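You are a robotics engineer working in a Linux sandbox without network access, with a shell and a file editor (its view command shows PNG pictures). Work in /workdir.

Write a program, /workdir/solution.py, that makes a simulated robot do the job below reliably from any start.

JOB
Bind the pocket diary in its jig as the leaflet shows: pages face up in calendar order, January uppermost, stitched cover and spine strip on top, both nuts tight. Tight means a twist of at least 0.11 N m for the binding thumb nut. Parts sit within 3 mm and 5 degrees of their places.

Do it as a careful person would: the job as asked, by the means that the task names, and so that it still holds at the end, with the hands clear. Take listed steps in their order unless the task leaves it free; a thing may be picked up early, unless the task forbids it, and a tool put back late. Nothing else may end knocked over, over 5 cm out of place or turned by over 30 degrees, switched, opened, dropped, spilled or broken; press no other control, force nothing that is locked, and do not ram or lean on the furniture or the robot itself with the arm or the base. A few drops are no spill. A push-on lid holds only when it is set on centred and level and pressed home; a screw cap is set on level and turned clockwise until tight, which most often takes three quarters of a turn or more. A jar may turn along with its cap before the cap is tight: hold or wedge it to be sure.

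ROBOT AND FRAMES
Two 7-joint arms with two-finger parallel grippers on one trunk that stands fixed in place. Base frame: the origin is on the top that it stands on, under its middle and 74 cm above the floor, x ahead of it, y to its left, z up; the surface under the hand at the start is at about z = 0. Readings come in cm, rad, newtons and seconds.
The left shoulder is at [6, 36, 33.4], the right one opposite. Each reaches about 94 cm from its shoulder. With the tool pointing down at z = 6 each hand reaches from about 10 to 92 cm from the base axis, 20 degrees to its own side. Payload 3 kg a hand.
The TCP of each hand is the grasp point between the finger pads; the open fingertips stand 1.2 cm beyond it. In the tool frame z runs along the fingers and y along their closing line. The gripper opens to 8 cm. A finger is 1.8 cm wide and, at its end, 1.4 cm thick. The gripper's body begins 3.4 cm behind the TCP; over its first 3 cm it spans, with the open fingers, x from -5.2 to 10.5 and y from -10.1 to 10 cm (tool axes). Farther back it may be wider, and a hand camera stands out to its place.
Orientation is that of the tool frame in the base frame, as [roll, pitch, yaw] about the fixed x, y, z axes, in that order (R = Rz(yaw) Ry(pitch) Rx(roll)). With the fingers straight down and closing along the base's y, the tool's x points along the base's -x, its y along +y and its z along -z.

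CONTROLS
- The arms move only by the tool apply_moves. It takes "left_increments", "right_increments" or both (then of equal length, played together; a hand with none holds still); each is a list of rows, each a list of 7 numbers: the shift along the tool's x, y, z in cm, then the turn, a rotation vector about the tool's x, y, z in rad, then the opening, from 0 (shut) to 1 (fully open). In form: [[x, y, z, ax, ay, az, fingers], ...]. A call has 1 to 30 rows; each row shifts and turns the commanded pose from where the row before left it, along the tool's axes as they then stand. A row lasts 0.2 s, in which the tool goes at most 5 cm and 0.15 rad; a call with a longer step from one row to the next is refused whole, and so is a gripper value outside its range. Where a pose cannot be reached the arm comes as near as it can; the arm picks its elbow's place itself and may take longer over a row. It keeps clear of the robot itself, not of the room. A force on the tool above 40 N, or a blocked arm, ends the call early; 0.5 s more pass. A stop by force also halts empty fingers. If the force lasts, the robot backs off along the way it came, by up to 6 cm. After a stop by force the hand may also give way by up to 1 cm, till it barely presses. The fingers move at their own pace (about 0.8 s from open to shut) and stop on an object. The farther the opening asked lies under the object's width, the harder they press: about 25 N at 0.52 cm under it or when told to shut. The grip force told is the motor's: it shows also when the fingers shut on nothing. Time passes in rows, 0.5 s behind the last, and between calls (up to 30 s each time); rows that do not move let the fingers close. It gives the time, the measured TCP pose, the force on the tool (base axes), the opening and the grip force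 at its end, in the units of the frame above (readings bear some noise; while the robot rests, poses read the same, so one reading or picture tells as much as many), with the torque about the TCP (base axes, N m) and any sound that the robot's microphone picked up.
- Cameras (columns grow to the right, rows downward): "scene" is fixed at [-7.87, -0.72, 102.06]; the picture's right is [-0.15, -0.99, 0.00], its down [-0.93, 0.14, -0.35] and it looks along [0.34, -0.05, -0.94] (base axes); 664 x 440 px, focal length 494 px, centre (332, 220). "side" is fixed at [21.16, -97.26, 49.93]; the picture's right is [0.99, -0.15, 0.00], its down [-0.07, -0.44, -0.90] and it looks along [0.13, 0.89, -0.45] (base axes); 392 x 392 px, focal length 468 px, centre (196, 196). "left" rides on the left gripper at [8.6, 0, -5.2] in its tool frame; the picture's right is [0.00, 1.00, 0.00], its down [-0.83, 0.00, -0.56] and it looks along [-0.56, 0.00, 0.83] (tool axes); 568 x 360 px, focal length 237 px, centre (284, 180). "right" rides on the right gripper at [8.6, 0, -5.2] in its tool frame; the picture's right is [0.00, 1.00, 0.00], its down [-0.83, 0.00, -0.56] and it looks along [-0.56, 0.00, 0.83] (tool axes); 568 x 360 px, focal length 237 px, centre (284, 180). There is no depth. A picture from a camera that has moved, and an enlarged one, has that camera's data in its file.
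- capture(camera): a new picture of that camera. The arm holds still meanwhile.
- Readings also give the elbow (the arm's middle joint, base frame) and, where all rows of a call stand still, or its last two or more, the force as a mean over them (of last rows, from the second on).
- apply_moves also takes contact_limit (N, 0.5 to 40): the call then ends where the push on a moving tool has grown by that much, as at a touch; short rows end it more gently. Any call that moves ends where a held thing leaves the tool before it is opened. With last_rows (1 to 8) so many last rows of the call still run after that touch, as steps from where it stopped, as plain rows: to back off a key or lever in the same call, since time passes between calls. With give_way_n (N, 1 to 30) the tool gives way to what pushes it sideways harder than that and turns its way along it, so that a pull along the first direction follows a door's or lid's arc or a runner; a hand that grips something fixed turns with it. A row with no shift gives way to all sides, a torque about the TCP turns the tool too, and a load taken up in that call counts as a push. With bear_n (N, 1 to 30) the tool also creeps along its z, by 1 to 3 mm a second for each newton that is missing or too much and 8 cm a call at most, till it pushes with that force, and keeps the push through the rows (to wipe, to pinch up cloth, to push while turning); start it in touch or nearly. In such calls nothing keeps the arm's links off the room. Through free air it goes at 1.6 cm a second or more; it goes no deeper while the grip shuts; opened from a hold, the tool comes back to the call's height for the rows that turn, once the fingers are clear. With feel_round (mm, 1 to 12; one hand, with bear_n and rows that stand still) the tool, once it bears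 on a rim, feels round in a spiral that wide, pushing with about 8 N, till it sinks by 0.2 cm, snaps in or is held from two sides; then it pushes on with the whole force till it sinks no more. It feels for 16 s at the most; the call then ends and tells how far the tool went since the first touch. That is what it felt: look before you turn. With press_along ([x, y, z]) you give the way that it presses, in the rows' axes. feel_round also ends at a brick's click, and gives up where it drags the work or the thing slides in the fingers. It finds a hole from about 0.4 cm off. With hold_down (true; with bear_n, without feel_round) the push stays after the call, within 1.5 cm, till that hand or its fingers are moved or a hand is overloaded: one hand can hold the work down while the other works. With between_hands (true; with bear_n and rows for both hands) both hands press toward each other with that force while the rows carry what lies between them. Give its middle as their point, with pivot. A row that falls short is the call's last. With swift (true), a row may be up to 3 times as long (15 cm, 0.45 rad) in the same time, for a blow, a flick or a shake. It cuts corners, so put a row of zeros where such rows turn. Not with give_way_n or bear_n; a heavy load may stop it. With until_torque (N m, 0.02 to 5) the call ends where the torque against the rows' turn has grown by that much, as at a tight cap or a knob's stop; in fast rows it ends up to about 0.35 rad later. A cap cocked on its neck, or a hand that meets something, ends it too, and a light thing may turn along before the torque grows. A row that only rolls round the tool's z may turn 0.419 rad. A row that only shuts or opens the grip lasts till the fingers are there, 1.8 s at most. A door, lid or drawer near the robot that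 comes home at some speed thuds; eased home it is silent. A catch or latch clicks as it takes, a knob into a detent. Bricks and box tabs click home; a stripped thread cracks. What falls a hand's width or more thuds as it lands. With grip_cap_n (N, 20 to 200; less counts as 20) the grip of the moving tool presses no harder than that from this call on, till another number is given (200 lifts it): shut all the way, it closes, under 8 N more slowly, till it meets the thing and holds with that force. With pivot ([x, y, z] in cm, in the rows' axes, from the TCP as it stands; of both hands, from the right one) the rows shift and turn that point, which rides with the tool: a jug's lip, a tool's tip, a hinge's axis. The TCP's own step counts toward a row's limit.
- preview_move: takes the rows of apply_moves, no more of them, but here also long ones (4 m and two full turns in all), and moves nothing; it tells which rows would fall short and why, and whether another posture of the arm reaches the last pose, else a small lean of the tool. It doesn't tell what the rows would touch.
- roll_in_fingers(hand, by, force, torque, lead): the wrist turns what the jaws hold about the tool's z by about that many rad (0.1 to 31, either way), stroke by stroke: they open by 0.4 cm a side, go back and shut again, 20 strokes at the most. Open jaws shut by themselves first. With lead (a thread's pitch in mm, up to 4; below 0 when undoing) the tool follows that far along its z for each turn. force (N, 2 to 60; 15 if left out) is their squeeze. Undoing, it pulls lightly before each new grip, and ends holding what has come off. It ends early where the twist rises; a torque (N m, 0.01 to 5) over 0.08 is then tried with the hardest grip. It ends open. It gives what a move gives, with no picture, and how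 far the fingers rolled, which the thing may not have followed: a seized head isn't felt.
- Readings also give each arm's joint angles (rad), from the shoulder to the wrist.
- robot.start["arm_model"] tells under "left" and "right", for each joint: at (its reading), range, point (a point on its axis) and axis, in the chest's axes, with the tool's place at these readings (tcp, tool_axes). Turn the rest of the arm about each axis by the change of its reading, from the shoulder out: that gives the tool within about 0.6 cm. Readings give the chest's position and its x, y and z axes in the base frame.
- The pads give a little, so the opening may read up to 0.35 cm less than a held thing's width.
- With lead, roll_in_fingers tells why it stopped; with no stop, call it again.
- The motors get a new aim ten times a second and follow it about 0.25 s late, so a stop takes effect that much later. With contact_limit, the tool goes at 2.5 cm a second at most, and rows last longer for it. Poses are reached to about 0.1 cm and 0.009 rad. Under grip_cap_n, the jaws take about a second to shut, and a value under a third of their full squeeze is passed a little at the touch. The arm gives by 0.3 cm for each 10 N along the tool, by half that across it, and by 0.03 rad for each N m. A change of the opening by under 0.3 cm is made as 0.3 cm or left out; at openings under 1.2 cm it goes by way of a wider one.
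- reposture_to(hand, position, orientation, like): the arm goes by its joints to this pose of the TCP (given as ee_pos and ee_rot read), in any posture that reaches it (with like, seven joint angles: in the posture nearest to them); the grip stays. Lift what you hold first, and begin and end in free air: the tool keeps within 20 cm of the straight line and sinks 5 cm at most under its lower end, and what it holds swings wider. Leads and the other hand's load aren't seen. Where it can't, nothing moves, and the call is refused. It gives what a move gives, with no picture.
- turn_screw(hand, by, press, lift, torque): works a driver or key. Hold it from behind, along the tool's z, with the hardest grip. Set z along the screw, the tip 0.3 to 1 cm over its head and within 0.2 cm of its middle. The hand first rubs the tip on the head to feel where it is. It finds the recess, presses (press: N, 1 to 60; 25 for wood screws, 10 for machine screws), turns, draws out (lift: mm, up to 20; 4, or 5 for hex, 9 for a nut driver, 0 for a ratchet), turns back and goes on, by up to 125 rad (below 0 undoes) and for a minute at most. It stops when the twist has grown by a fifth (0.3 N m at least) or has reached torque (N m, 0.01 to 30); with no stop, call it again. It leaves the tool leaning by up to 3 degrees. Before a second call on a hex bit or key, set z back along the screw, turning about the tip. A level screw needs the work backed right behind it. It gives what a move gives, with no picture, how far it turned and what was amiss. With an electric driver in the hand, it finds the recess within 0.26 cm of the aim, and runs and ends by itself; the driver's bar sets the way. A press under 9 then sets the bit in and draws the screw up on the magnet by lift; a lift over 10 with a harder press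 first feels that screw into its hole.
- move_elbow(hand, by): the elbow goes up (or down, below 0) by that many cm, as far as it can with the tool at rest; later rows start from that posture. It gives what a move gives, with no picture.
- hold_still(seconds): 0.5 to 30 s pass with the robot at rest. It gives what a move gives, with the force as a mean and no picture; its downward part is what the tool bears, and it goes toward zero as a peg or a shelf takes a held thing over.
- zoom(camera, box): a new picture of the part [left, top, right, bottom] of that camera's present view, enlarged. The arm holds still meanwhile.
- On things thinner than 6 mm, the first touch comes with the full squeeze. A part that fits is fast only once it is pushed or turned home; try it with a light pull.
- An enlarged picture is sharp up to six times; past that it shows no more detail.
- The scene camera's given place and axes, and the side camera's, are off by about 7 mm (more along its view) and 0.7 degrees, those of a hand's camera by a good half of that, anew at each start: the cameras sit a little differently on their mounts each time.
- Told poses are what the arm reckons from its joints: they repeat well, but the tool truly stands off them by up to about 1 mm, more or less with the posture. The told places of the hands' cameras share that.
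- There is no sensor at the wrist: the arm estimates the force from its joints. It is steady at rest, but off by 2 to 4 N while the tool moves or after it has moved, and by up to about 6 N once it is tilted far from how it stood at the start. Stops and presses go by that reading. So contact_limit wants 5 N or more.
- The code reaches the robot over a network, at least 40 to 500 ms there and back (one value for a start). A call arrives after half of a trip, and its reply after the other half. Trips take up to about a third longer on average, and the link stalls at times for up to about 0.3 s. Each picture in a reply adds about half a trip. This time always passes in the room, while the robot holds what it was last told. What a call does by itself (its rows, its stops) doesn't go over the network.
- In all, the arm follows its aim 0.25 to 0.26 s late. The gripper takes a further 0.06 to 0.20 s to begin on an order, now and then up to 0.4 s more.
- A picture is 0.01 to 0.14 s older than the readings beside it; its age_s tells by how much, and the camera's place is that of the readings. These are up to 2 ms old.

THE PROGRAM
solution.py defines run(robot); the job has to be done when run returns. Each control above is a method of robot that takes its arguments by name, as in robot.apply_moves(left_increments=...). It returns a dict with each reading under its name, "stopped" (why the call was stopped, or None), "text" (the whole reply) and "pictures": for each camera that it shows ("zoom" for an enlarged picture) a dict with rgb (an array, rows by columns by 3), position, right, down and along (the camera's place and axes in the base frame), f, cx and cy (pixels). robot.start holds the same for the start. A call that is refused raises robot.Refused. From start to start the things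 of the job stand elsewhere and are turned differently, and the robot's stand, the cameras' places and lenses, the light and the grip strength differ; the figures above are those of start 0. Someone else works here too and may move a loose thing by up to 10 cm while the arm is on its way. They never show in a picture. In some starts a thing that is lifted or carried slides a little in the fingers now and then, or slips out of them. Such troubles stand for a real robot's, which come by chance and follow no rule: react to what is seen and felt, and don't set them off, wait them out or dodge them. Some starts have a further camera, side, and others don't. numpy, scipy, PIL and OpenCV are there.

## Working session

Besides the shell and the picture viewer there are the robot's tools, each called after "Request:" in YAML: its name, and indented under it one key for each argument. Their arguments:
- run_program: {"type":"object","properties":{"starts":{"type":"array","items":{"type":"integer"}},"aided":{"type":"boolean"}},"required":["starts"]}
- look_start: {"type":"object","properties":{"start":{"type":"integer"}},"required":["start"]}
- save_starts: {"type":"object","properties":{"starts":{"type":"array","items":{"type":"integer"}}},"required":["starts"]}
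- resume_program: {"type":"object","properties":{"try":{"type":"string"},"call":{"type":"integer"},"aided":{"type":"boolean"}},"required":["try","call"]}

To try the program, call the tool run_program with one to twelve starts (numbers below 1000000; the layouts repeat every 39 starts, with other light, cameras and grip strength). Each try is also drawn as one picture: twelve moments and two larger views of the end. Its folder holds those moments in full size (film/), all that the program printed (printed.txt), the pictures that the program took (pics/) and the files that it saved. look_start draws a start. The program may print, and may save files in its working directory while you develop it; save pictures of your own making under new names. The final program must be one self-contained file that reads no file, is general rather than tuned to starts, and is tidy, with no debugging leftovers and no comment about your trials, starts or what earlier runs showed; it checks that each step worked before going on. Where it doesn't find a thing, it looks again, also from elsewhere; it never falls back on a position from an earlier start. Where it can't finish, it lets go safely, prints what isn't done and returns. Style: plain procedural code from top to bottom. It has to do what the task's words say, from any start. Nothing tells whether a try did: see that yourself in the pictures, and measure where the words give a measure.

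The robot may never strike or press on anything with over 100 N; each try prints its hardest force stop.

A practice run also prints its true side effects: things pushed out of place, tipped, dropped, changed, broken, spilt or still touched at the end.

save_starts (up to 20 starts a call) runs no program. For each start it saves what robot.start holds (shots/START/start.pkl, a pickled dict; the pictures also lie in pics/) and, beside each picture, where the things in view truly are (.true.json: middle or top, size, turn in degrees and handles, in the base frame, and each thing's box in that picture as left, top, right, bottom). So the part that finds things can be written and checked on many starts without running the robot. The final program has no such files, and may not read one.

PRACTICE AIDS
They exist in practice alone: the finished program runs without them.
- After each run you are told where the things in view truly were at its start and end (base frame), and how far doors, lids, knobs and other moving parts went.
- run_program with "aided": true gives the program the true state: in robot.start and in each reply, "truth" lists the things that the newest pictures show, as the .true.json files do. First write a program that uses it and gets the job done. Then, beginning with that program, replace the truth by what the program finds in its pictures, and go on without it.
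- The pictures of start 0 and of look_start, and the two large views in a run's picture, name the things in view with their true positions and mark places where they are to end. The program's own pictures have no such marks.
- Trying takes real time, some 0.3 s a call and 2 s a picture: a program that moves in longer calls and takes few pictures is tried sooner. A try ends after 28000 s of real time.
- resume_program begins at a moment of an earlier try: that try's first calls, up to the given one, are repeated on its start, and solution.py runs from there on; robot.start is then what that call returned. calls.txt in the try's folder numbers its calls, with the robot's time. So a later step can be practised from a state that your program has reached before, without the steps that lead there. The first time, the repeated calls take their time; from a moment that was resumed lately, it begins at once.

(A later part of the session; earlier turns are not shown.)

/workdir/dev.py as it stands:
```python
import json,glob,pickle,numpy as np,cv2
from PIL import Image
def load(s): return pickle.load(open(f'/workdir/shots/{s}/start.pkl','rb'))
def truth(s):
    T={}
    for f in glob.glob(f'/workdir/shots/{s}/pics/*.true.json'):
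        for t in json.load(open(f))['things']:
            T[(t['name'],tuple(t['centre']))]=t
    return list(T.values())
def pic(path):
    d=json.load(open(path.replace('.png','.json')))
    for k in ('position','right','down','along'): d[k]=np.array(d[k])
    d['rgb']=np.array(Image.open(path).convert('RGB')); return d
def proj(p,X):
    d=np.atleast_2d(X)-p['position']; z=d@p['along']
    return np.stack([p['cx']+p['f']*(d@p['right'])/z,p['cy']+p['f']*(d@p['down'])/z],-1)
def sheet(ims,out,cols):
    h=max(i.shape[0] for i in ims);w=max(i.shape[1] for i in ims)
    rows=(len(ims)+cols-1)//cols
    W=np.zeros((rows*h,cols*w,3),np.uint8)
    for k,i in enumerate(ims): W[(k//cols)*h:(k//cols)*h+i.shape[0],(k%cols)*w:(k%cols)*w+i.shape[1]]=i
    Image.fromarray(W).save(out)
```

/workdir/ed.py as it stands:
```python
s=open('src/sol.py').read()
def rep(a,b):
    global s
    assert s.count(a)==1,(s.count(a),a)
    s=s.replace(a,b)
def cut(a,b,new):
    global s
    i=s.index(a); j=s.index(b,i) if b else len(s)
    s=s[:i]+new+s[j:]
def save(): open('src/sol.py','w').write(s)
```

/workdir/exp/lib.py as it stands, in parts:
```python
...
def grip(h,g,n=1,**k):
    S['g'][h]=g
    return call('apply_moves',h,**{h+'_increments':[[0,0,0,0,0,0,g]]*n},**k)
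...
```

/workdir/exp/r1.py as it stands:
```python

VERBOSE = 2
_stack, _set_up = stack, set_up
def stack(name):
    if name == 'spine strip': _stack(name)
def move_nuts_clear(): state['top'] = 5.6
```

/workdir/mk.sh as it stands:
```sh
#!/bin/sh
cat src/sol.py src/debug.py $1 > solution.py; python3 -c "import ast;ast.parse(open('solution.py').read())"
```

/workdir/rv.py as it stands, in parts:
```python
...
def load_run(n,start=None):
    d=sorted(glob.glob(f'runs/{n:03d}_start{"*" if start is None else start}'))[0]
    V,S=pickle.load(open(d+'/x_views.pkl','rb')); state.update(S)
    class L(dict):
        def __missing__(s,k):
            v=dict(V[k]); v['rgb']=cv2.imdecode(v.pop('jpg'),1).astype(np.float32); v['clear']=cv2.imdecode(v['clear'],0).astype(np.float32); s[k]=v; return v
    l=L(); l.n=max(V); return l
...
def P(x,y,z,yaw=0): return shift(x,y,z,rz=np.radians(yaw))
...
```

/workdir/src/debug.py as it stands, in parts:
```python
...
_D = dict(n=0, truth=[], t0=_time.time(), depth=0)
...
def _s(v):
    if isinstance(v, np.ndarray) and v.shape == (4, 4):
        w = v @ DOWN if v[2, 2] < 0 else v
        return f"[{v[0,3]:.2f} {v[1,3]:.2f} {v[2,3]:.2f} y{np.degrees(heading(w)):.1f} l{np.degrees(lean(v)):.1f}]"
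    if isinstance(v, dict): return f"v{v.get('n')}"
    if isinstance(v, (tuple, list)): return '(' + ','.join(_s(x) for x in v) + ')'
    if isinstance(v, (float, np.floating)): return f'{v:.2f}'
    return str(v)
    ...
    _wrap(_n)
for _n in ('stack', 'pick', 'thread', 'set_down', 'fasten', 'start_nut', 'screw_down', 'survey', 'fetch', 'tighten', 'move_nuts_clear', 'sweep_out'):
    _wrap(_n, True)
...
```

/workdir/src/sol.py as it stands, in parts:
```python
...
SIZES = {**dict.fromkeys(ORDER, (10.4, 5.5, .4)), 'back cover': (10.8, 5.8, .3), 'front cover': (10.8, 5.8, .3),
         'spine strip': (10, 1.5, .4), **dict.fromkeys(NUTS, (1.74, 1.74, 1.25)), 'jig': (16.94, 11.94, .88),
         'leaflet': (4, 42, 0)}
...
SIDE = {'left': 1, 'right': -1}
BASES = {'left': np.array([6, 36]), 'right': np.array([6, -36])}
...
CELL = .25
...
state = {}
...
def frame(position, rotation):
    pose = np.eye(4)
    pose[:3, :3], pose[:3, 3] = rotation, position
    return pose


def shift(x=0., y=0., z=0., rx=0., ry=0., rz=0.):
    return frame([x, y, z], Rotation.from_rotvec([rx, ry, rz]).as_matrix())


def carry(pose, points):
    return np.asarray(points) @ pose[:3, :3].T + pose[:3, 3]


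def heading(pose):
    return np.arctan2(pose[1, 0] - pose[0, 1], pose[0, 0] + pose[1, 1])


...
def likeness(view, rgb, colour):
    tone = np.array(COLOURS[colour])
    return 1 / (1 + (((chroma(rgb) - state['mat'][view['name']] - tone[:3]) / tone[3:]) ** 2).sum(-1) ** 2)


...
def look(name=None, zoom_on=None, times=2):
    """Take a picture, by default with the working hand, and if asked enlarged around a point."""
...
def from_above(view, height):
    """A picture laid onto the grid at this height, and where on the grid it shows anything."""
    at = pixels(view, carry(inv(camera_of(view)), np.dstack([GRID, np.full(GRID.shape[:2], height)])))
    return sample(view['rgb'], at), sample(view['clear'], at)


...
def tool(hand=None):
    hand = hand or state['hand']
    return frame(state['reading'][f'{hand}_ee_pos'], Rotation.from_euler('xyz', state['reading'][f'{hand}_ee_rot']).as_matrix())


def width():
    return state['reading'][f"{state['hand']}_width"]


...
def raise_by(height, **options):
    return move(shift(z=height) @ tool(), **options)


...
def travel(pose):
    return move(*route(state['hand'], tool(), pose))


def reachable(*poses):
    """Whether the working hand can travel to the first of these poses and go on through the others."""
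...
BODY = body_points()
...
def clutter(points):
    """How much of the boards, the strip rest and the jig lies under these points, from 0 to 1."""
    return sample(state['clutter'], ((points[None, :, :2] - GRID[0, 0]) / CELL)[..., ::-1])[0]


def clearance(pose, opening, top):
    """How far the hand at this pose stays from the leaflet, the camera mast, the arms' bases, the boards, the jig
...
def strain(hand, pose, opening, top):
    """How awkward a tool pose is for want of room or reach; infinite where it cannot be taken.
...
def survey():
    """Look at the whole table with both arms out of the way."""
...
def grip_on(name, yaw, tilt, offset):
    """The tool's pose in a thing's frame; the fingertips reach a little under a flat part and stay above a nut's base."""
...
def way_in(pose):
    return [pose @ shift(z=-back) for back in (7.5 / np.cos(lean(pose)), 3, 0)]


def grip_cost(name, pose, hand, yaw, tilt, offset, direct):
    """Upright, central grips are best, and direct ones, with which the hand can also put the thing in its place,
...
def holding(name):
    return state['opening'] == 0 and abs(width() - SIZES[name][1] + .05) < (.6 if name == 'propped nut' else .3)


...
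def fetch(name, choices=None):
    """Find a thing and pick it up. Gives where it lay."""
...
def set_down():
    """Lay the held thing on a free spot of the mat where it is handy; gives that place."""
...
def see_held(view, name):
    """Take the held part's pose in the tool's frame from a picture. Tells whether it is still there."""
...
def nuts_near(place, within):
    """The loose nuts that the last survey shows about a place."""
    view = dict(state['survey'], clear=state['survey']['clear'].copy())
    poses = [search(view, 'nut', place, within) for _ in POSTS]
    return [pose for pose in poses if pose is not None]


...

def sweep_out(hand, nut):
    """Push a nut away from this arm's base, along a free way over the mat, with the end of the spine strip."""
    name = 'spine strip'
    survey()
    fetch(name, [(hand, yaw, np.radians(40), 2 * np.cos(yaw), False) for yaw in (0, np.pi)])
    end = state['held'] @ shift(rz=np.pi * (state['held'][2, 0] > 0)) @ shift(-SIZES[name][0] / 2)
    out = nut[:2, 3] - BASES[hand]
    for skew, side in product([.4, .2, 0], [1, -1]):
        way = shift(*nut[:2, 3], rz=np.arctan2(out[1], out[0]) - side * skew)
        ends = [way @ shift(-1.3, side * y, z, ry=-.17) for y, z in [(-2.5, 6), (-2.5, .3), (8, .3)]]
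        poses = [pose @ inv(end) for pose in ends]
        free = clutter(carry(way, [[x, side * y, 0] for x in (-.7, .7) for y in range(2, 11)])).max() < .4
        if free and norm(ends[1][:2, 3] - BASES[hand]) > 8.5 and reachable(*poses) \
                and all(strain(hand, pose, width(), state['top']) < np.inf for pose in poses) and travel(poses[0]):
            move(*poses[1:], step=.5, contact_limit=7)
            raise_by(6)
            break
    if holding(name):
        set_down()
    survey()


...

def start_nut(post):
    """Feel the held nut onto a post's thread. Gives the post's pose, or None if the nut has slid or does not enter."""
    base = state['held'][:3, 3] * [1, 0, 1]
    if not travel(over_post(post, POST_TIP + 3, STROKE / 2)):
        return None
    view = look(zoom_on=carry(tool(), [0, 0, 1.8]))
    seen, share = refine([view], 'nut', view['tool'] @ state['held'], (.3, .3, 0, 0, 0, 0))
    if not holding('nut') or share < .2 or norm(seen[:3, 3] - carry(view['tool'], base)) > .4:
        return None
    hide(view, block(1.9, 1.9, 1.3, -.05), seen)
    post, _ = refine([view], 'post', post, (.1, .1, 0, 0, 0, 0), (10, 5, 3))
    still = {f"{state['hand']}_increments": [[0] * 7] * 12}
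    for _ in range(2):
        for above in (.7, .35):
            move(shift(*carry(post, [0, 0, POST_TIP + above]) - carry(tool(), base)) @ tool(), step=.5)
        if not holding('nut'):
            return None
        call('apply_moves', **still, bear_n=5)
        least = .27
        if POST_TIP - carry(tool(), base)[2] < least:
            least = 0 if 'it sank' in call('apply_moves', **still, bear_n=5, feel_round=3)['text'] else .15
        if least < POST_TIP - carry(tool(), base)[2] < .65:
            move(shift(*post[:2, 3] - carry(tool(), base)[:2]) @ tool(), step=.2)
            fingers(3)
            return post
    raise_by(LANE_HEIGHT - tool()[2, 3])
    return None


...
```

View /workdir/view/a.png

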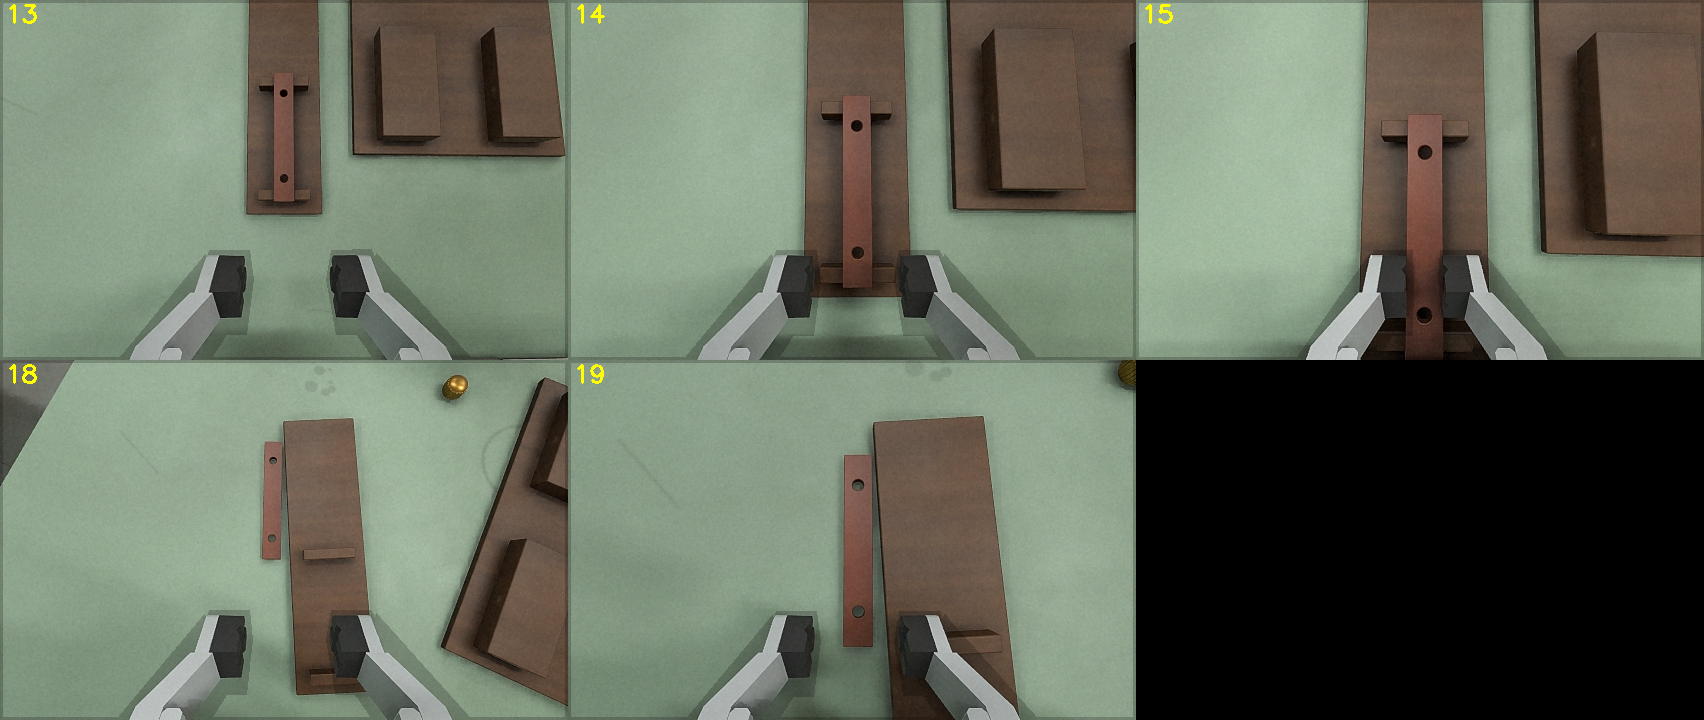

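```bash
cd /workdir && cat > exp/r2.py <<'EOF'

VERBOSE = 2
def stack(name): pass
def move_nuts_clear(): state['top'] = 5.6
_move = move
def move(*poses, **o):
    if o.get('contact_limit') == 7:
        for p in [poses[0]] + [poses[0] @ inv(poses[0]) @ frame(poses[0][:3, 3] * (1 - k) + poses[1][:3, 3] * k, poses[0][:3, :3]) for k in (.25, .5, 1)]:
            look()
            print(_s(tool()), state['reading']['right_joint angles'], state['reading']['right_force'], [(t['name'], t['centre'], t['tilt']) for t in _D['truth'] if 'strip' in t['name'] or 'nut' in t['name'] and t['centre'][0] < 30])
            _move(p, **o)
        look(); look('scene')
        raise KeyError
    return _move(*poses, **o)
EOF
./mk.sh exp/r2.py
```

```text
(no output)
```

Request:
resume_program:
  try: "048_start45"
  call: 254
  aided: true

```text
start 45: the program ran to its end; ended at 515 s after 66 calls; force stops 0; side effects: hw strip is still touched; picture: runs/050_start45/film.png
truly, at the start (base frame, cm): back cover middle [44.4, 14.8, 4.1], turned -87.0 degrees; purple page block middle [18.4, -23.0, 2.2], turned -91.0 degrees; orange page block middle [30.2, 23.2, 2.2], turned -87.0 degrees; blue page block middle [32.4, -14.2, 2.2], turned -91.0 degrees; yellow page block middle [30.6, 14.2, 2.2], turned -87.0 degrees; green page block middle [32.2, -23.2, 2.2], turned -91.0 degrees; pink page block middle [44.0, 23.9, 2.2], turned -87.0 degrees; stitched front cover middle [18.6, -14.0, 2.2], turned -91.0 degrees; spine strip middle [36.6, -33.0, 1.8], turned -90.0 degrees; binding thumb nut middle [16.9, -33.8, 0.6], turned -76.0 degrees; binding thumb nut middle [45.4, 0.9, 0.6], turned 28.0 degrees; leaflet middle [62.7, -5.0, 13.3], turned -89.0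 degrees; gathering board middle [37.3, 19.0, 1.0], turned -87.0 degrees
truly, at the end (base frame, cm): back cover middle [31.6, 0.0, 4.7], turned -90.0 degrees; purple page block middle [31.5, 0.0, 3.1], turned -90.0 degrees; orange page block middle [31.6, 0.0, 3.5], turned -90.0 degrees; blue page block middle [31.6, 0.0, 3.9], turned -90.0 degrees; yellow page block middle [31.6, 0.0, 4.3], turned -90.0 degrees; green page block middle [31.6, 0.0, 4.7], turned -90.0 degrees; pink page block middle [31.6, 0.0, 5.1], turned -90.0 degrees; stitched front cover middle [31.6, 0.0, 5.4], turned -90.0 degrees; spine strip middle [23.7, -39.6, 2.5], turned -68.0 degrees; binding thumb nut middle [16.9, -33.8, 0.6], turned -76.0 degrees; binding thumb nut middle [45.4, 0.9, 0.6], turned 28.0 degrees; strip rest middle [34.1, -38.7, 0.8], turned -62.0 degrees; gathering board middle [25.4, -18.6, 1.0], turned -91.0 degrees; cotton reel middle [62.6, -57.0, 2.8], turned -90.0 degrees
[21.46 -29.15 8.09 y23.5 l30.0] [2.405, 0.967, -1.494, 2.983, 1.096, 1.306, -0.763] [7.4, -0.1, -0.9] [('spine strip', [19.6, -30.0, 7.0], 10), ('binding thumb nut', [16.9, -33.8, 0.6], 0), ('strip rest', [31.6, -33.0, 0.8], 0)]
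[20.94 -29.20 2.37 y23.7 l31.2] [2.157, 0.922, -1.166, 2.915, 1.269, 1.168, -0.829] [-0.7, -2.4, 1.1] [('spine strip', [19.3, -29.9, 2.5], 24), ('binding thumb nut', [16.9, -33.8, 0.6], 0), ('strip rest', [31.6, -33.0, 0.8], 0)]
[22.28 -31.56 2.50 y23.8 l30.1] [2.061, 0.92, -1.161, 2.922, 1.255, 1.112, -0.909] [-0.6, 0.6, -0.2] [('spine strip', [20.6, -32.3, 2.6], 23), ('binding thumb nut', [16.9, -33.8, 0.6], 0), ('strip rest', [31.9, -33.9, 0.8], 0)]
[23.34 -34.00 2.46 y23.8 l30.8] [1.962, 0.965, -1.148, 2.904, 1.239, 1.11, -0.99] [-1.0, -0.9, 0.0] [('spine strip', [21.7, -34.7, 2.6], 24), ('binding thumb nut', [16.9, -33.8, 0.6], 0), ('strip rest', [32.5, -35.5, 0.8], 0)]
Traceback (most recent call last):
  File "solution.py", line 1118, in run
    _run(_Robot(robot))
    ~~~~^^^^^^^^^^^^^^^
  File "solution.py", line 1030, in run
    sweep_nuts_clear()
    ~~~~~~~~~~~~~~~~^^
  File "solution.py", line 912, in sweep_nuts_clear
    sweep_out(hand, nut)
    ~~~~~~~~~^^^^^^^^^^^
  File "solution.py", line 1089, in g
    try: out = f(*a, **k)
               ~^^^^^^^^^
  File "solution.py", line 900, in sweep_out
    move(*poses[1:], step=.5, contact_limit=7)
    ~~~~^^^^^^^^^^^^^^^^^^^^^^^^^^^^^^^^^^^^^^
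  File "solution.py", line 1135, in move
    raise KeyError
KeyError
```

```bash
cd /workdir && python3 rv.py 50 45 16 17 18 19 20 21
```

```text
(no output)
```

View /workdir/view/a.png

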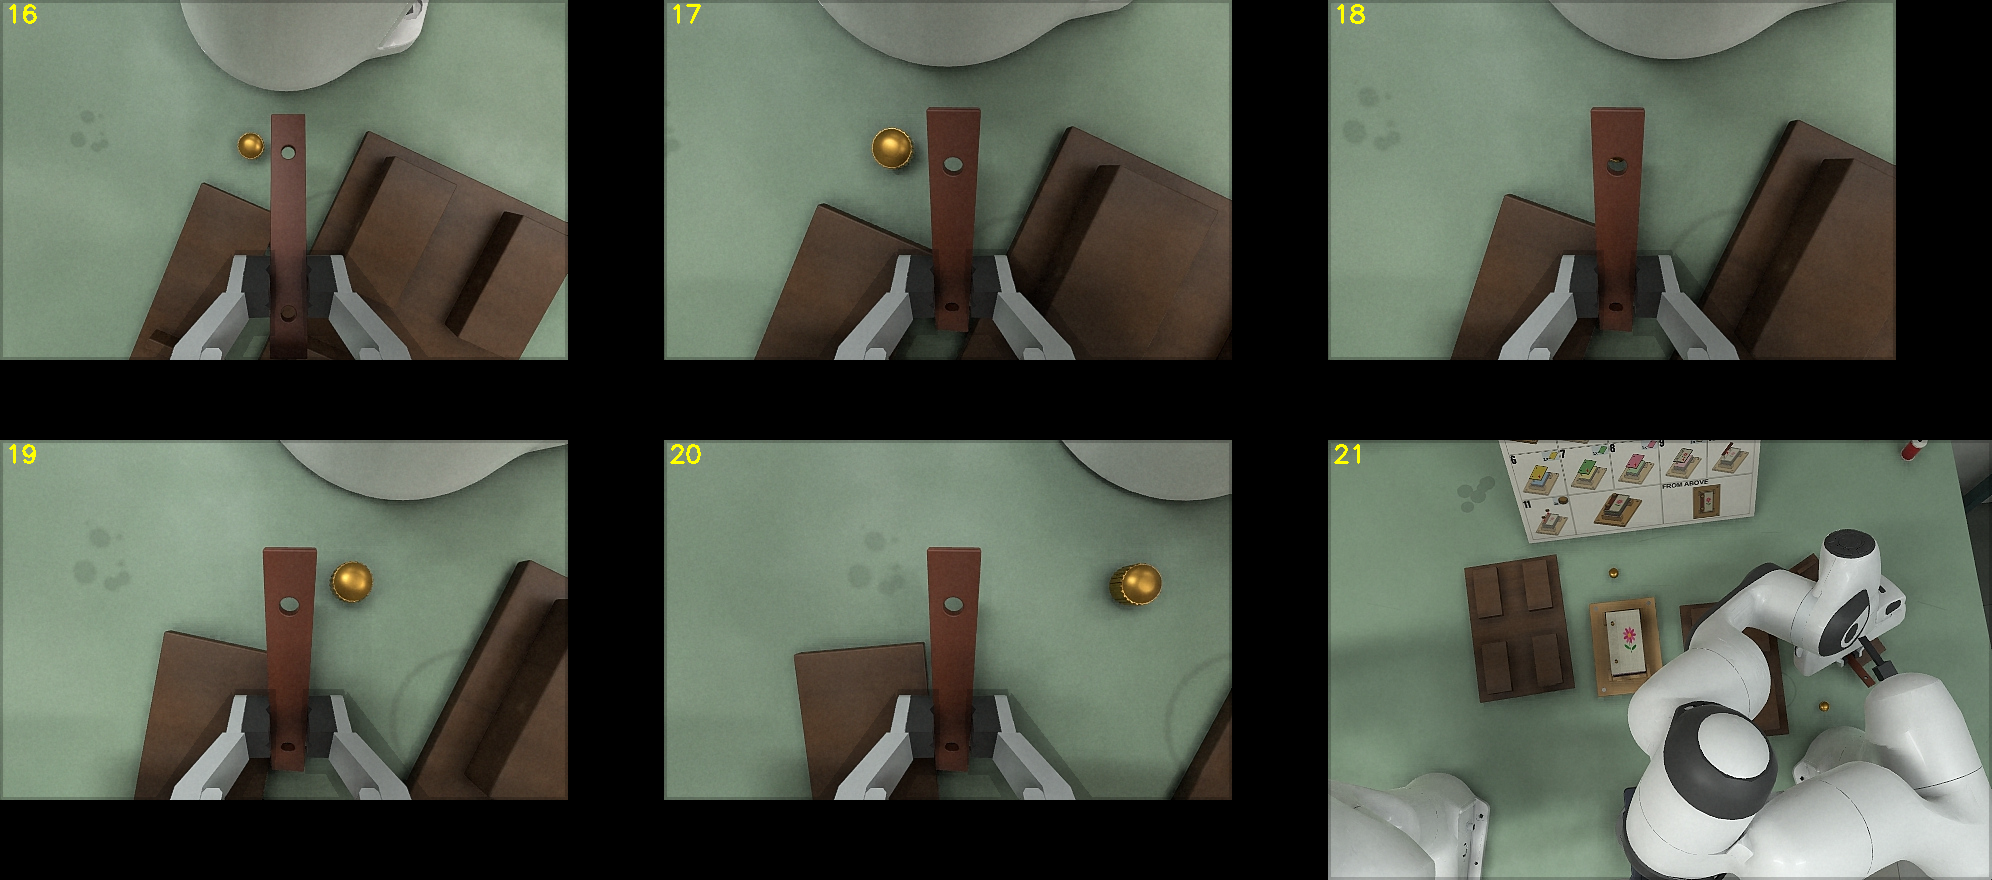

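```bash
cd /workdir && cat > t19.py <<'EOF'
exec(open('rv.py').read().split("if __name__")[0])
for run,st in ((48,45),(48,6)):
    V=load_run(run,st); v=V[V.n]; state['top']=5.6
    rgb, seen = from_above(v, .6)
    wooden = np.maximum(likeness(v, rgb, 'board'), likeness(v, rgb, 'jig')) * seen > .4
    wooden = cv2.morphologyEx(wooden.astype(np.float32), cv2.MORPH_OPEN, np.ones((3, 3)))
    state['clutter'] = cv2.GaussianBlur(wooden, (0, 0), .5 / CELL)
    print(state['leaflet'][:3,3], heading(state['leaflet']))
    pose=P(36.6,-33,1.6)
    for tilt in (40,44,48,52):
        for off in (1.5,2.3):
            at=pose@grip_on('spine strip',0,np.radians(tilt),off)
            body=carry(at,BODY)
            print(tilt,off,[round(clearance(w,3.6,5.6),2) for w in way_in(at)], round((body[:,2]-2.2*(clutter(body)>.3)).min(),2), round(grip_cost('spine strip',pose,'right',0,np.radians(tilt),off,False),2))
EOF
python3 t19.py
```

```text
[55. -5.  0.] 0.0
40 1.5 [np.float64(2.44), np.float64(2.93), np.float64(1.66)] 1.66 4.35
40 2.3 [np.float64(2.09), np.float64(2.46), np.float64(2.3)] 2.3 4.59
44 1.5 [np.float64(1.4), np.float64(1.81), np.float64(1.37)] 1.37 4.49
44 2.3 [np.float64(1.15), np.float64(1.5), np.float64(1.97)] 2.06 4.73
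48 1.5 [np.float64(1.05), np.float64(1.13), np.float64(1.06)] 1.06 4.63
48 2.3 [np.float64(0.74), np.float64(1.06), np.float64(1.26)] 1.69 4.87
52 1.5 [np.float64(-0.26), np.float64(1.1), np.float64(1.11)] 1.17 20.18
52 2.3 [np.float64(-0.99), np.float64(1.04), np.float64(1.0)] 1.17 inf
[55.   -5.25  0.  ] 0.0
40 1.5 [np.float64(2.24), np.float64(2.75), np.float64(1.66)] 1.66 4.35
40 2.3 [np.float64(1.86), np.float64(2.26), np.float64(2.3)] 2.3 4.59
44 1.5 [np.float64(1.15), np.float64(1.6), np.float64(1.37)] 1.37 4.49
44 2.3 [np.float64(0.9), np.float64(1.26), np.float64(1.77)] 2.06 4.73
48 1.5 [np.float64(0.81), np.float64(0.88), np.float64(1.06)] 1.06 4.63
48 2.3 [np.float64(0.74), np.float64(0.82), np.float64(1.03)] 1.69 4.87
52 1.5 [np.float64(-0.26), np.float64(0.85), np.float64(0.75)] 0.75 20.18
52 2.3 [np.float64(-0.99), np.float64(0.8), np.float64(0.75)] 1.17 inf
```

```bash
cd /workdir && cat > /tmp/e.py <<'EOF'
exec(open('ed.py').read())
cut('def sweep_out(hand, nut):','def start_nut(post):','''def sweep(nut):
    """Push a nut away from the working arm's base, by a free way over the mat, with the far end of the held strip."""
    hand, name = state['hand'], state['load']
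    tip = shift(rz=np.pi * (state['held'][2, 0] > 0)) @ shift(-SIZES[name][0] / 2)
    out = nut[:2, 3] - BASES[hand]
    for skew, side in product([.2, 0], [1, -1]):
        way = shift(*nut[:2, 3], rz=np.arctan2(out[1], out[0]) - side * skew)
        above, beside, beyond = poses = [way @ shift(-1.1, side * y, z, ry=-.15) @ inv(state['held'] @ tip)
                                         for y, z in [(-2.5, 4), (-2.5, .3), (9, .3)]]
        free = clutter(carry(way, [[x, side * y, 0] for x in (-.7, .7) for y in range(2, 12)])).max() < .4
        if free and max(strain(hand, pose, width(), state['top']) for pose in poses) < 3 and reachable(*poses):
            if travel(above) and move(beside, step=.3, contact_limit=7) and see_held(look(), name) \\
                    and (tool() @ state['held'] @ tip)[2, 3] < .8:
                move(beyond, step=.5, contact_limit=7)
            raise_by(4)
            return


def sweep_nuts_clear():
    """Use the spine strip to bring nuts into reach that lie too near an arm's base for any grip."""
    name = 'spine strip'
    for hand, _ in product(SIDE, range(3)):
        for nut in nuts_near(BASES[hand], 12)[:1]:
            survey()
            fetch(name, [(hand, yaw, np.radians(48), 2.3 * np.cos(yaw), False) for yaw in (0, np.pi)])
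            sweep(nut)
            if holding(name):
                set_down()
            survey()


''')
save()
EOF
python3 /tmp/e.py; sed -i "s/'sweep_out')/'sweep')/" src/debug.py; ./mk.sh exp/r1.py
```

```text
(no output)
```

Request:
resume_program:
  try: "048_start45"
  call: 254
  aided: true

```text
start 45: the program ran to its end; ended at 524 s after 69 calls; force stops 0; side effects: none; picture: runs/051_start45/film.png
truly, at the start (base frame, cm): back cover middle [44.4, 14.8, 4.1], turned -87.0 degrees; purple page block middle [18.4, -23.0, 2.2], turned -91.0 degrees; orange page block middle [30.2, 23.2, 2.2], turned -87.0 degrees; blue page block middle [32.4, -14.2, 2.2], turned -91.0 degrees; yellow page block middle [30.6, 14.2, 2.2], turned -87.0 degrees; green page block middle [32.2, -23.2, 2.2], turned -91.0 degrees; pink page block middle [44.0, 23.9, 2.2], turned -87.0 degrees; stitched front cover middle [18.6, -14.0, 2.2], turned -91.0 degrees; spine strip middle [36.6, -33.0, 1.8], turned -90.0 degrees; binding thumb nut middle [16.9, -33.8, 0.6], turned -76.0 degrees; binding thumb nut middle [45.4, 0.9, 0.6], turned 28.0 degrees; leaflet middle [62.7, -5.0, 13.3], turned -89.0 degrees; gathering board middle [37.3, 19.0, 1.0], turned -87.0 degrees
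truly, at the end (base frame, cm): back cover middle [31.6, 0.0, 4.7], turned -90.0 degrees; purple page block middle [31.5, 0.0, 3.1], turned -90.0 degrees; orange page block middle [31.6, 0.0, 3.5], turned -90.0 degrees; blue page block middle [31.6, 0.0, 3.9], turned -90.0 degrees; yellow page block middle [31.6, 0.0, 4.3], turned -90.0 degrees; green page block middle [31.6, 0.0, 4.7], turned -90.0 degrees; pink page block middle [31.6, 0.0, 5.1], turned -90.0 degrees; stitched front cover middle [31.6, 0.0, 5.4], turned -90.0 degrees; spine strip middle [32.1, -43.9, 0.2], turned -67.0 degrees; binding thumb nut middle [16.9, -33.8, 0.6], turned -76.0 degrees; binding thumb nut middle [45.4, 0.9, 0.6], turned 28.0 degrees
Not finished: no hand reaches the spine strip.
```

```bash
cd /workdir; sed -n '/fetch spine/,$p' runs/051_start45/log.txt | grep -vE "share" | cut -c1-250
```

```text
476s c42  fetch spine strip ((right,0,0.84,2.30,False),(right,3.14,0.84,-2.30,False))
476s c42    spot v12 spine  [36.75 -32.75 1.60 y0.0 l0.0] T[36.6, -33.0] z1.6 y0 l0
476s c42   pick spine strip [36.75 -32.75 1.60 y0.0 l0.0] ((right,0,0.84,2.30,False),(right,3.14,0.84,-2.30,False))
482s c44     grip right [ 0. 48.] (np.float64(2.3), False) previews 11
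486s c46     spot v13 spine  [36.25 -33.00 1.60 y0.0 l0.0] T[36.6, -33.0] z1.6 y0 l0
486s c46     refine (v13) spine  ([36.30 -33.11 1.23 y0.0 l0.8],1.00) d [ 0.05 -0.11 -0.37] T[36.6, -33.0] z1.6 y0 l0
491s c48     refine (v13,v14) spine  ([36.54 -33.08 1.45 y0.1 l1.4],0.98) d [0.24 0.03 0.23] T[36.6, -33.0] z1.6 y0 l0
491s c48     refine (v13,v14) spine  ([36.51 -33.09 1.60 y0.1 l0.0],0.99) d [-0.04 -0.   -0.  ] T[36.6, -33.0] z1.6 y0 l0
496s c50     fingers 0 -> 1.43 24.3 [39.16 -33.02 2.46 y0.2 l48.4] q [-0.13  0.53  0.18  2.3  -0.04  1.16  0.1 ]
496s c50    = close_on True
496s c51     refine (v15) spine  ([36.59 -33.04 1.60 y-0.0 l0.0],1.00) d [ 0.08  0.04 -0.  ] T[36.6, -33.0] z1.6 y0 l0
498s c53   = pick [36.59 -33.04 1.60 y-0.0 l0.0]
498s c53  = fetch [36.59 -33.04 1.60 y-0.0 l0.0]
498s c53  sweep [17.00 -33.75 0.00 y0.0 l0.0]
504s c57    refine (v16) spine  ([19.39 -29.91 2.08 y23.0 l16.2],0.97) d [ 0.1  -0.04  1.03] T[19.5, -29.8] z0.7 y23 l16
505s c58  = sweep None
505s c58  set_down
510s c62      ! apply_moves stopped in row 9 (right hand): touch; the commande  [34.13, -42.99, 1.5] F [0.1, -1.6, 0.4] w 1.43 q 
514s c64    fingers 3.6 -> 3.63 0.0 [34.12 -43.04 1.55 y23.3 l24.0] q [-0.28  0.28  0.06  2.76 -0.54  0.51 -0.09]
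515s c65  = set_down [32.00 -44.00 0.00 y23.2 l0.0]
515s c65  survey
523s c68  = survey v17
523s c68   spot v17 nut [17.00 -33.75 0.00 y0.0 l0.0] T[16.9, -33.8] z0.0 y14 l0
523s c68   spot v17 nut None 
523s c68  survey
523s c69  = survey v18
523s c69  fetch spine strip ((right,0,0.84,2.30,False),(right,3.14,0.84,-2.30,False))
523s c69    spot v18 spine  [31.50 -43.00 1.60 y24.0 l0.0] T[32.1, -43.9] z0.0 y23 l0
523s c69   pick spine strip [31.50 -43.00 1.60 y24.0 l0.0] ((right,0,0.84,2.30,False),(right,3.14,0.84,-2.30,False))
523s c69  real 256 {'n': 18, 't0': 1798156427, 'depth': 0, 'calls': 69, 'apply_moves': 30, 't_apply_moves': 136, 'reposture_to': 8, 't_reposture_to': 74, 'capture': 18, 't_capture': 29, 'preview_move': 13, 't_preview_move': 7} cpu 9
```

```bash
cd /workdir && cat > /tmp/e.py <<'EOF'
exec(open('ed.py').read())
rep('''        above, beside, beyond = poses = [way @ shift(-1.1, side * y, z, ry=-.15) @ inv(state['held'] @ tip)
                                         for y, z in [(-2.5, 4), (-2.5, .3), (9, .3)]]
''','''        poses = [way @ shift(x, side * y, z, ry=-.15) @ inv(state['held'] @ tip)
                 for x, y, z in [(2, -2.3, 4), (.5, -2.3, .3), (-1, -2.3, .3), (-1, 9, .3)]]
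''')
rep('''            if travel(above) and move(beside, step=.3, contact_limit=7) and see_held(look(), name) \\
                    and (tool() @ state['held'] @ tip)[2, 3] < .8:
                move(beyond, step=.5, contact_limit=7)
''','''            if travel(poses[0]) and move(*poses[1:3], step=.3, contact_limit=7) and see_held(look(), name) \\
                    and (tool() @ state['held'] @ tip)[2, 3] < .8:
                move(poses[3], step=.5, contact_limit=7)
''')
save()
EOF
python3 /tmp/e.py; ./mk.sh exp/r1.py
```

```text
(no output)
```

Request:
resume_program:
  try: "048_start45"
  call: 254
  aided: true

```text
start 45: the program ran to its end; ended at 982 s after 288 calls; force stops 0; side effects: none; picture: runs/052_start45/film.png
truly, at the start (base frame, cm): back cover middle [44.4, 14.8, 4.1], turned -87.0 degrees; purple page block middle [18.4, -23.0, 2.2], turned -91.0 degrees; orange page block middle [30.2, 23.2, 2.2], turned -87.0 degrees; blue page block middle [32.4, -14.2, 2.2], turned -91.0 degrees; yellow page block middle [30.6, 14.2, 2.2], turned -87.0 degrees; green page block middle [32.2, -23.2, 2.2], turned -91.0 degrees; pink page block middle [44.0, 23.9, 2.2], turned -87.0 degrees; stitched front cover middle [18.6, -14.0, 2.2], turned -91.0 degrees; spine strip middle [36.6, -33.0, 1.8], turned -90.0 degrees; binding thumb nut middle [16.9, -33.8, 0.6], turned -76.0 degrees; binding thumb nut middle [45.4, 0.9, 0.6], turned 28.0 degrees; leaflet middle [62.7, -5.0, 13.3], turned -89.0 degrees; gathering board middle [37.3, 19.0, 1.0], turned -87.0 degrees
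truly, at the end (base frame, cm): back cover middle [31.6, 0.0, 4.7], turned -90.0 degrees; purple page block middle [31.6, 0.1, 3.1], turned -90.0 degrees; orange page block middle [31.6, 0.1, 3.5], turned -90.0 degrees; blue page block middle [31.6, 0.1, 3.9], turned -90.0 degrees; yellow page block middle [31.6, 0.1, 4.3], turned -90.0 degrees; green page block middle [31.6, 0.1, 4.7], turned -90.0 degrees; pink page block middle [31.6, 0.1, 5.1], turned -90.0 degrees; stitched front cover middle [31.6, 0.0, 5.4], turned -90.0 degrees; spine strip middle [31.6, 1.9, 5.8], turned -90.0 degrees; binding thumb nut middle [28.3, 1.9, 6.6], turned 112.0 degrees; binding thumb nut middle [34.9, 1.9, 6.6], turned 51.0 degrees
The diary is bound and both nuts are tight.
```

```bash
cd /workdir; sed -n '/ sweep \[/,$p' runs/052_start45/log.txt | grep -vE "share|refine|fingers 3|fingers 0 -> 1.7[0-9] .* 7\.[34]" | cut -c1-200 | head -60;  sed -n '/ sweep \[/,/= sweep/p' runs/052_start45/log.txt | cut -c1-200
```

```text
499s c53  sweep [17.00 -33.75 0.00 y0.0 l0.0]
513s c59  = sweep None
513s c59  set_down
516s c63      ! apply_moves stopped in row 8 (right hand): touch; the commande  [32.45, -46.89, 1.51] F [0.7, -2.0, 2.5] w 1.43 q 
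522s c66  = set_down [30.00 -48.00 0.00 y23.3 l0.0]
522s c66  survey
530s c69  = survey v17
530s c69   spot v17 nut None 
530s c69   spot v17 nut None 
530s c69   spot v17 nut None 
530s c69   spot v17 nut None 
530s c69  stack spine strip
530s c69   fetch spine strip
530s c69     spot v17 spine  [30.00 -46.75 1.60 y24.0 l0.0] T[30.0, -47.9] z0.0 y23 l0
530s c69    pick spine strip [30.00 -46.75 1.60 y24.0 l0.0] None
537s c71      grip right [ 0. 15.] (0, True) previews 14
539s c73      spot v18 spine  [29.25 -48.25 1.60 y24.0 l0.0] T[30.0, -47.9] z0.0 y23 l0
539s c74      grip right [ 0. 15.] (0, True) previews 15
544s c76      spot v19 spine  [30.00 -48.00 -0.00 y24.0 l0.0] T[30.0, -47.9] z0.0 y23 l0
548s c79        ! apply_moves stopped in row 11 (right hand): touch; the command  [30.18, -47.86, 1.46] F [-0.6, -1.6, 0.9] w 3.63 q 
553s c81      fingers 0 -> 1.4 23.7 [30.20 -47.90 1.52 y23.1 l15.1] q [-0.38  0.24 -0.14  2.89 -0.8   0.24 -0.12]
553s c81     = close_on True
555s c84    = pick [30.01 -48.03 -0.00 y23.2 l0.0]
555s c84   = fetch [30.01 -48.03 -0.00 y23.2 l0.0]
555s c84   thread spine strip
568s c95     fingers 2.7 -> 2.67 0.0 [31.88 1.92 7.15 y0.1 l15.0] q [0.39 0.37 0.51 2.42 0.05 0.57 0.83]
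568s c96   = thread None
568s c97   = is_seated True
568s c97  = stack None
568s c97  survey
577s c100  = survey v28
577s c100  fasten 0
577s c100   fetch nut
577s c100     spot v28 nut [45.25 1.00 0.00 y0.0 l0.0] T[45.4, 0.9] z0.0 y118 l0
577s c101    = how_nut_rests (nut,[45.26 0.88 -0.00 y-1.3 l0.0])
577s c101    pick nut [45.26 0.88 -0.00 y-1.3 l0.0]
586s c103      grip left [330.   0.] (0, True) previews 16
590s c105      spot v30 nut [45.50 1.00 -0.00 y0.0 l0.0] T[45.4, 0.9] z0.0 y118 l0
598s c109      fingers 0 -> 1.71 24.4 [45.59 0.91 1.38 y-30.9 l0.1] q [ 0.38  0.59  0.29  2.23 -0.46  0.37  0.51]
598s c109     = close_on True
600s c111    = pick [45.52 0.93 0.00 y-1.4 l0.0]
600s c111   = fetch [45.52 0.93 0.00 y-1.4 l0.0]
600s c111   start_nut [34.94 1.90 0.00 y-0.2 l0.0]
605s c116       bear 0.37 [34.99, 1.93, 7.81] [3.6, 2.8, 4.5]
611s c118   = start_nut [34.89 1.90 -0.00 y-0.2 l0.0]
611s c118   screw_down [34.89 1.90 -0.00 y-0.2 l0.0]
700s c169   = screw_down True
700s c169  = fasten (left,[34.89 1.90 -0.00 y-0.2 l0.0])
700s c169  fasten 1
700s c169   fetch nut
700s c169     spot v28 nut [21.00 -43.25 0.00 y0.0 l0.0] T[20.9, -43.5] z0.0 y8 l0
715s c172    = how_nut_rests (nut,[21.02 -43.22 -0.00 y-7.0 l0.0])
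715s c172    pick nut [21.02 -43.22 -0.00 y-7.0 l0.0]
722s c174      grip right [330.  48.] (0, False) previews 17
725s c176      spot v34 nut [20.75 -43.50 -0.00 y0.0 l0.0] T[20.9, -43.5] z0.0 y8 l0
734s c180      fingers 0 -> 1.71 24.3 [21.14 -43.82 1.60 y-37.3 l47.9] q [-0.42  0.34 -0.09  2.81  0.17  0.84 -0.04]
734s c180     = close_on True
736s c182    = pick [20.84 -43.61 -0.00 y-7.0 l0.0]
736s c182   = fetch [20.84 -43.61 -0.00 y-7.0 l0.0]
736s c182   set_down
499s c53  sweep [17.00 -33.75 0.00 y0.0 l0.0]
506s c57    refine (v16) spine  ([19.67 -30.01 0.99 y22.9 l8.6],0.96) d [-0.07  0.03 -0.05] T[19.7, -29.9] z0.3 y23 l9
513s c59  = sweep None
```

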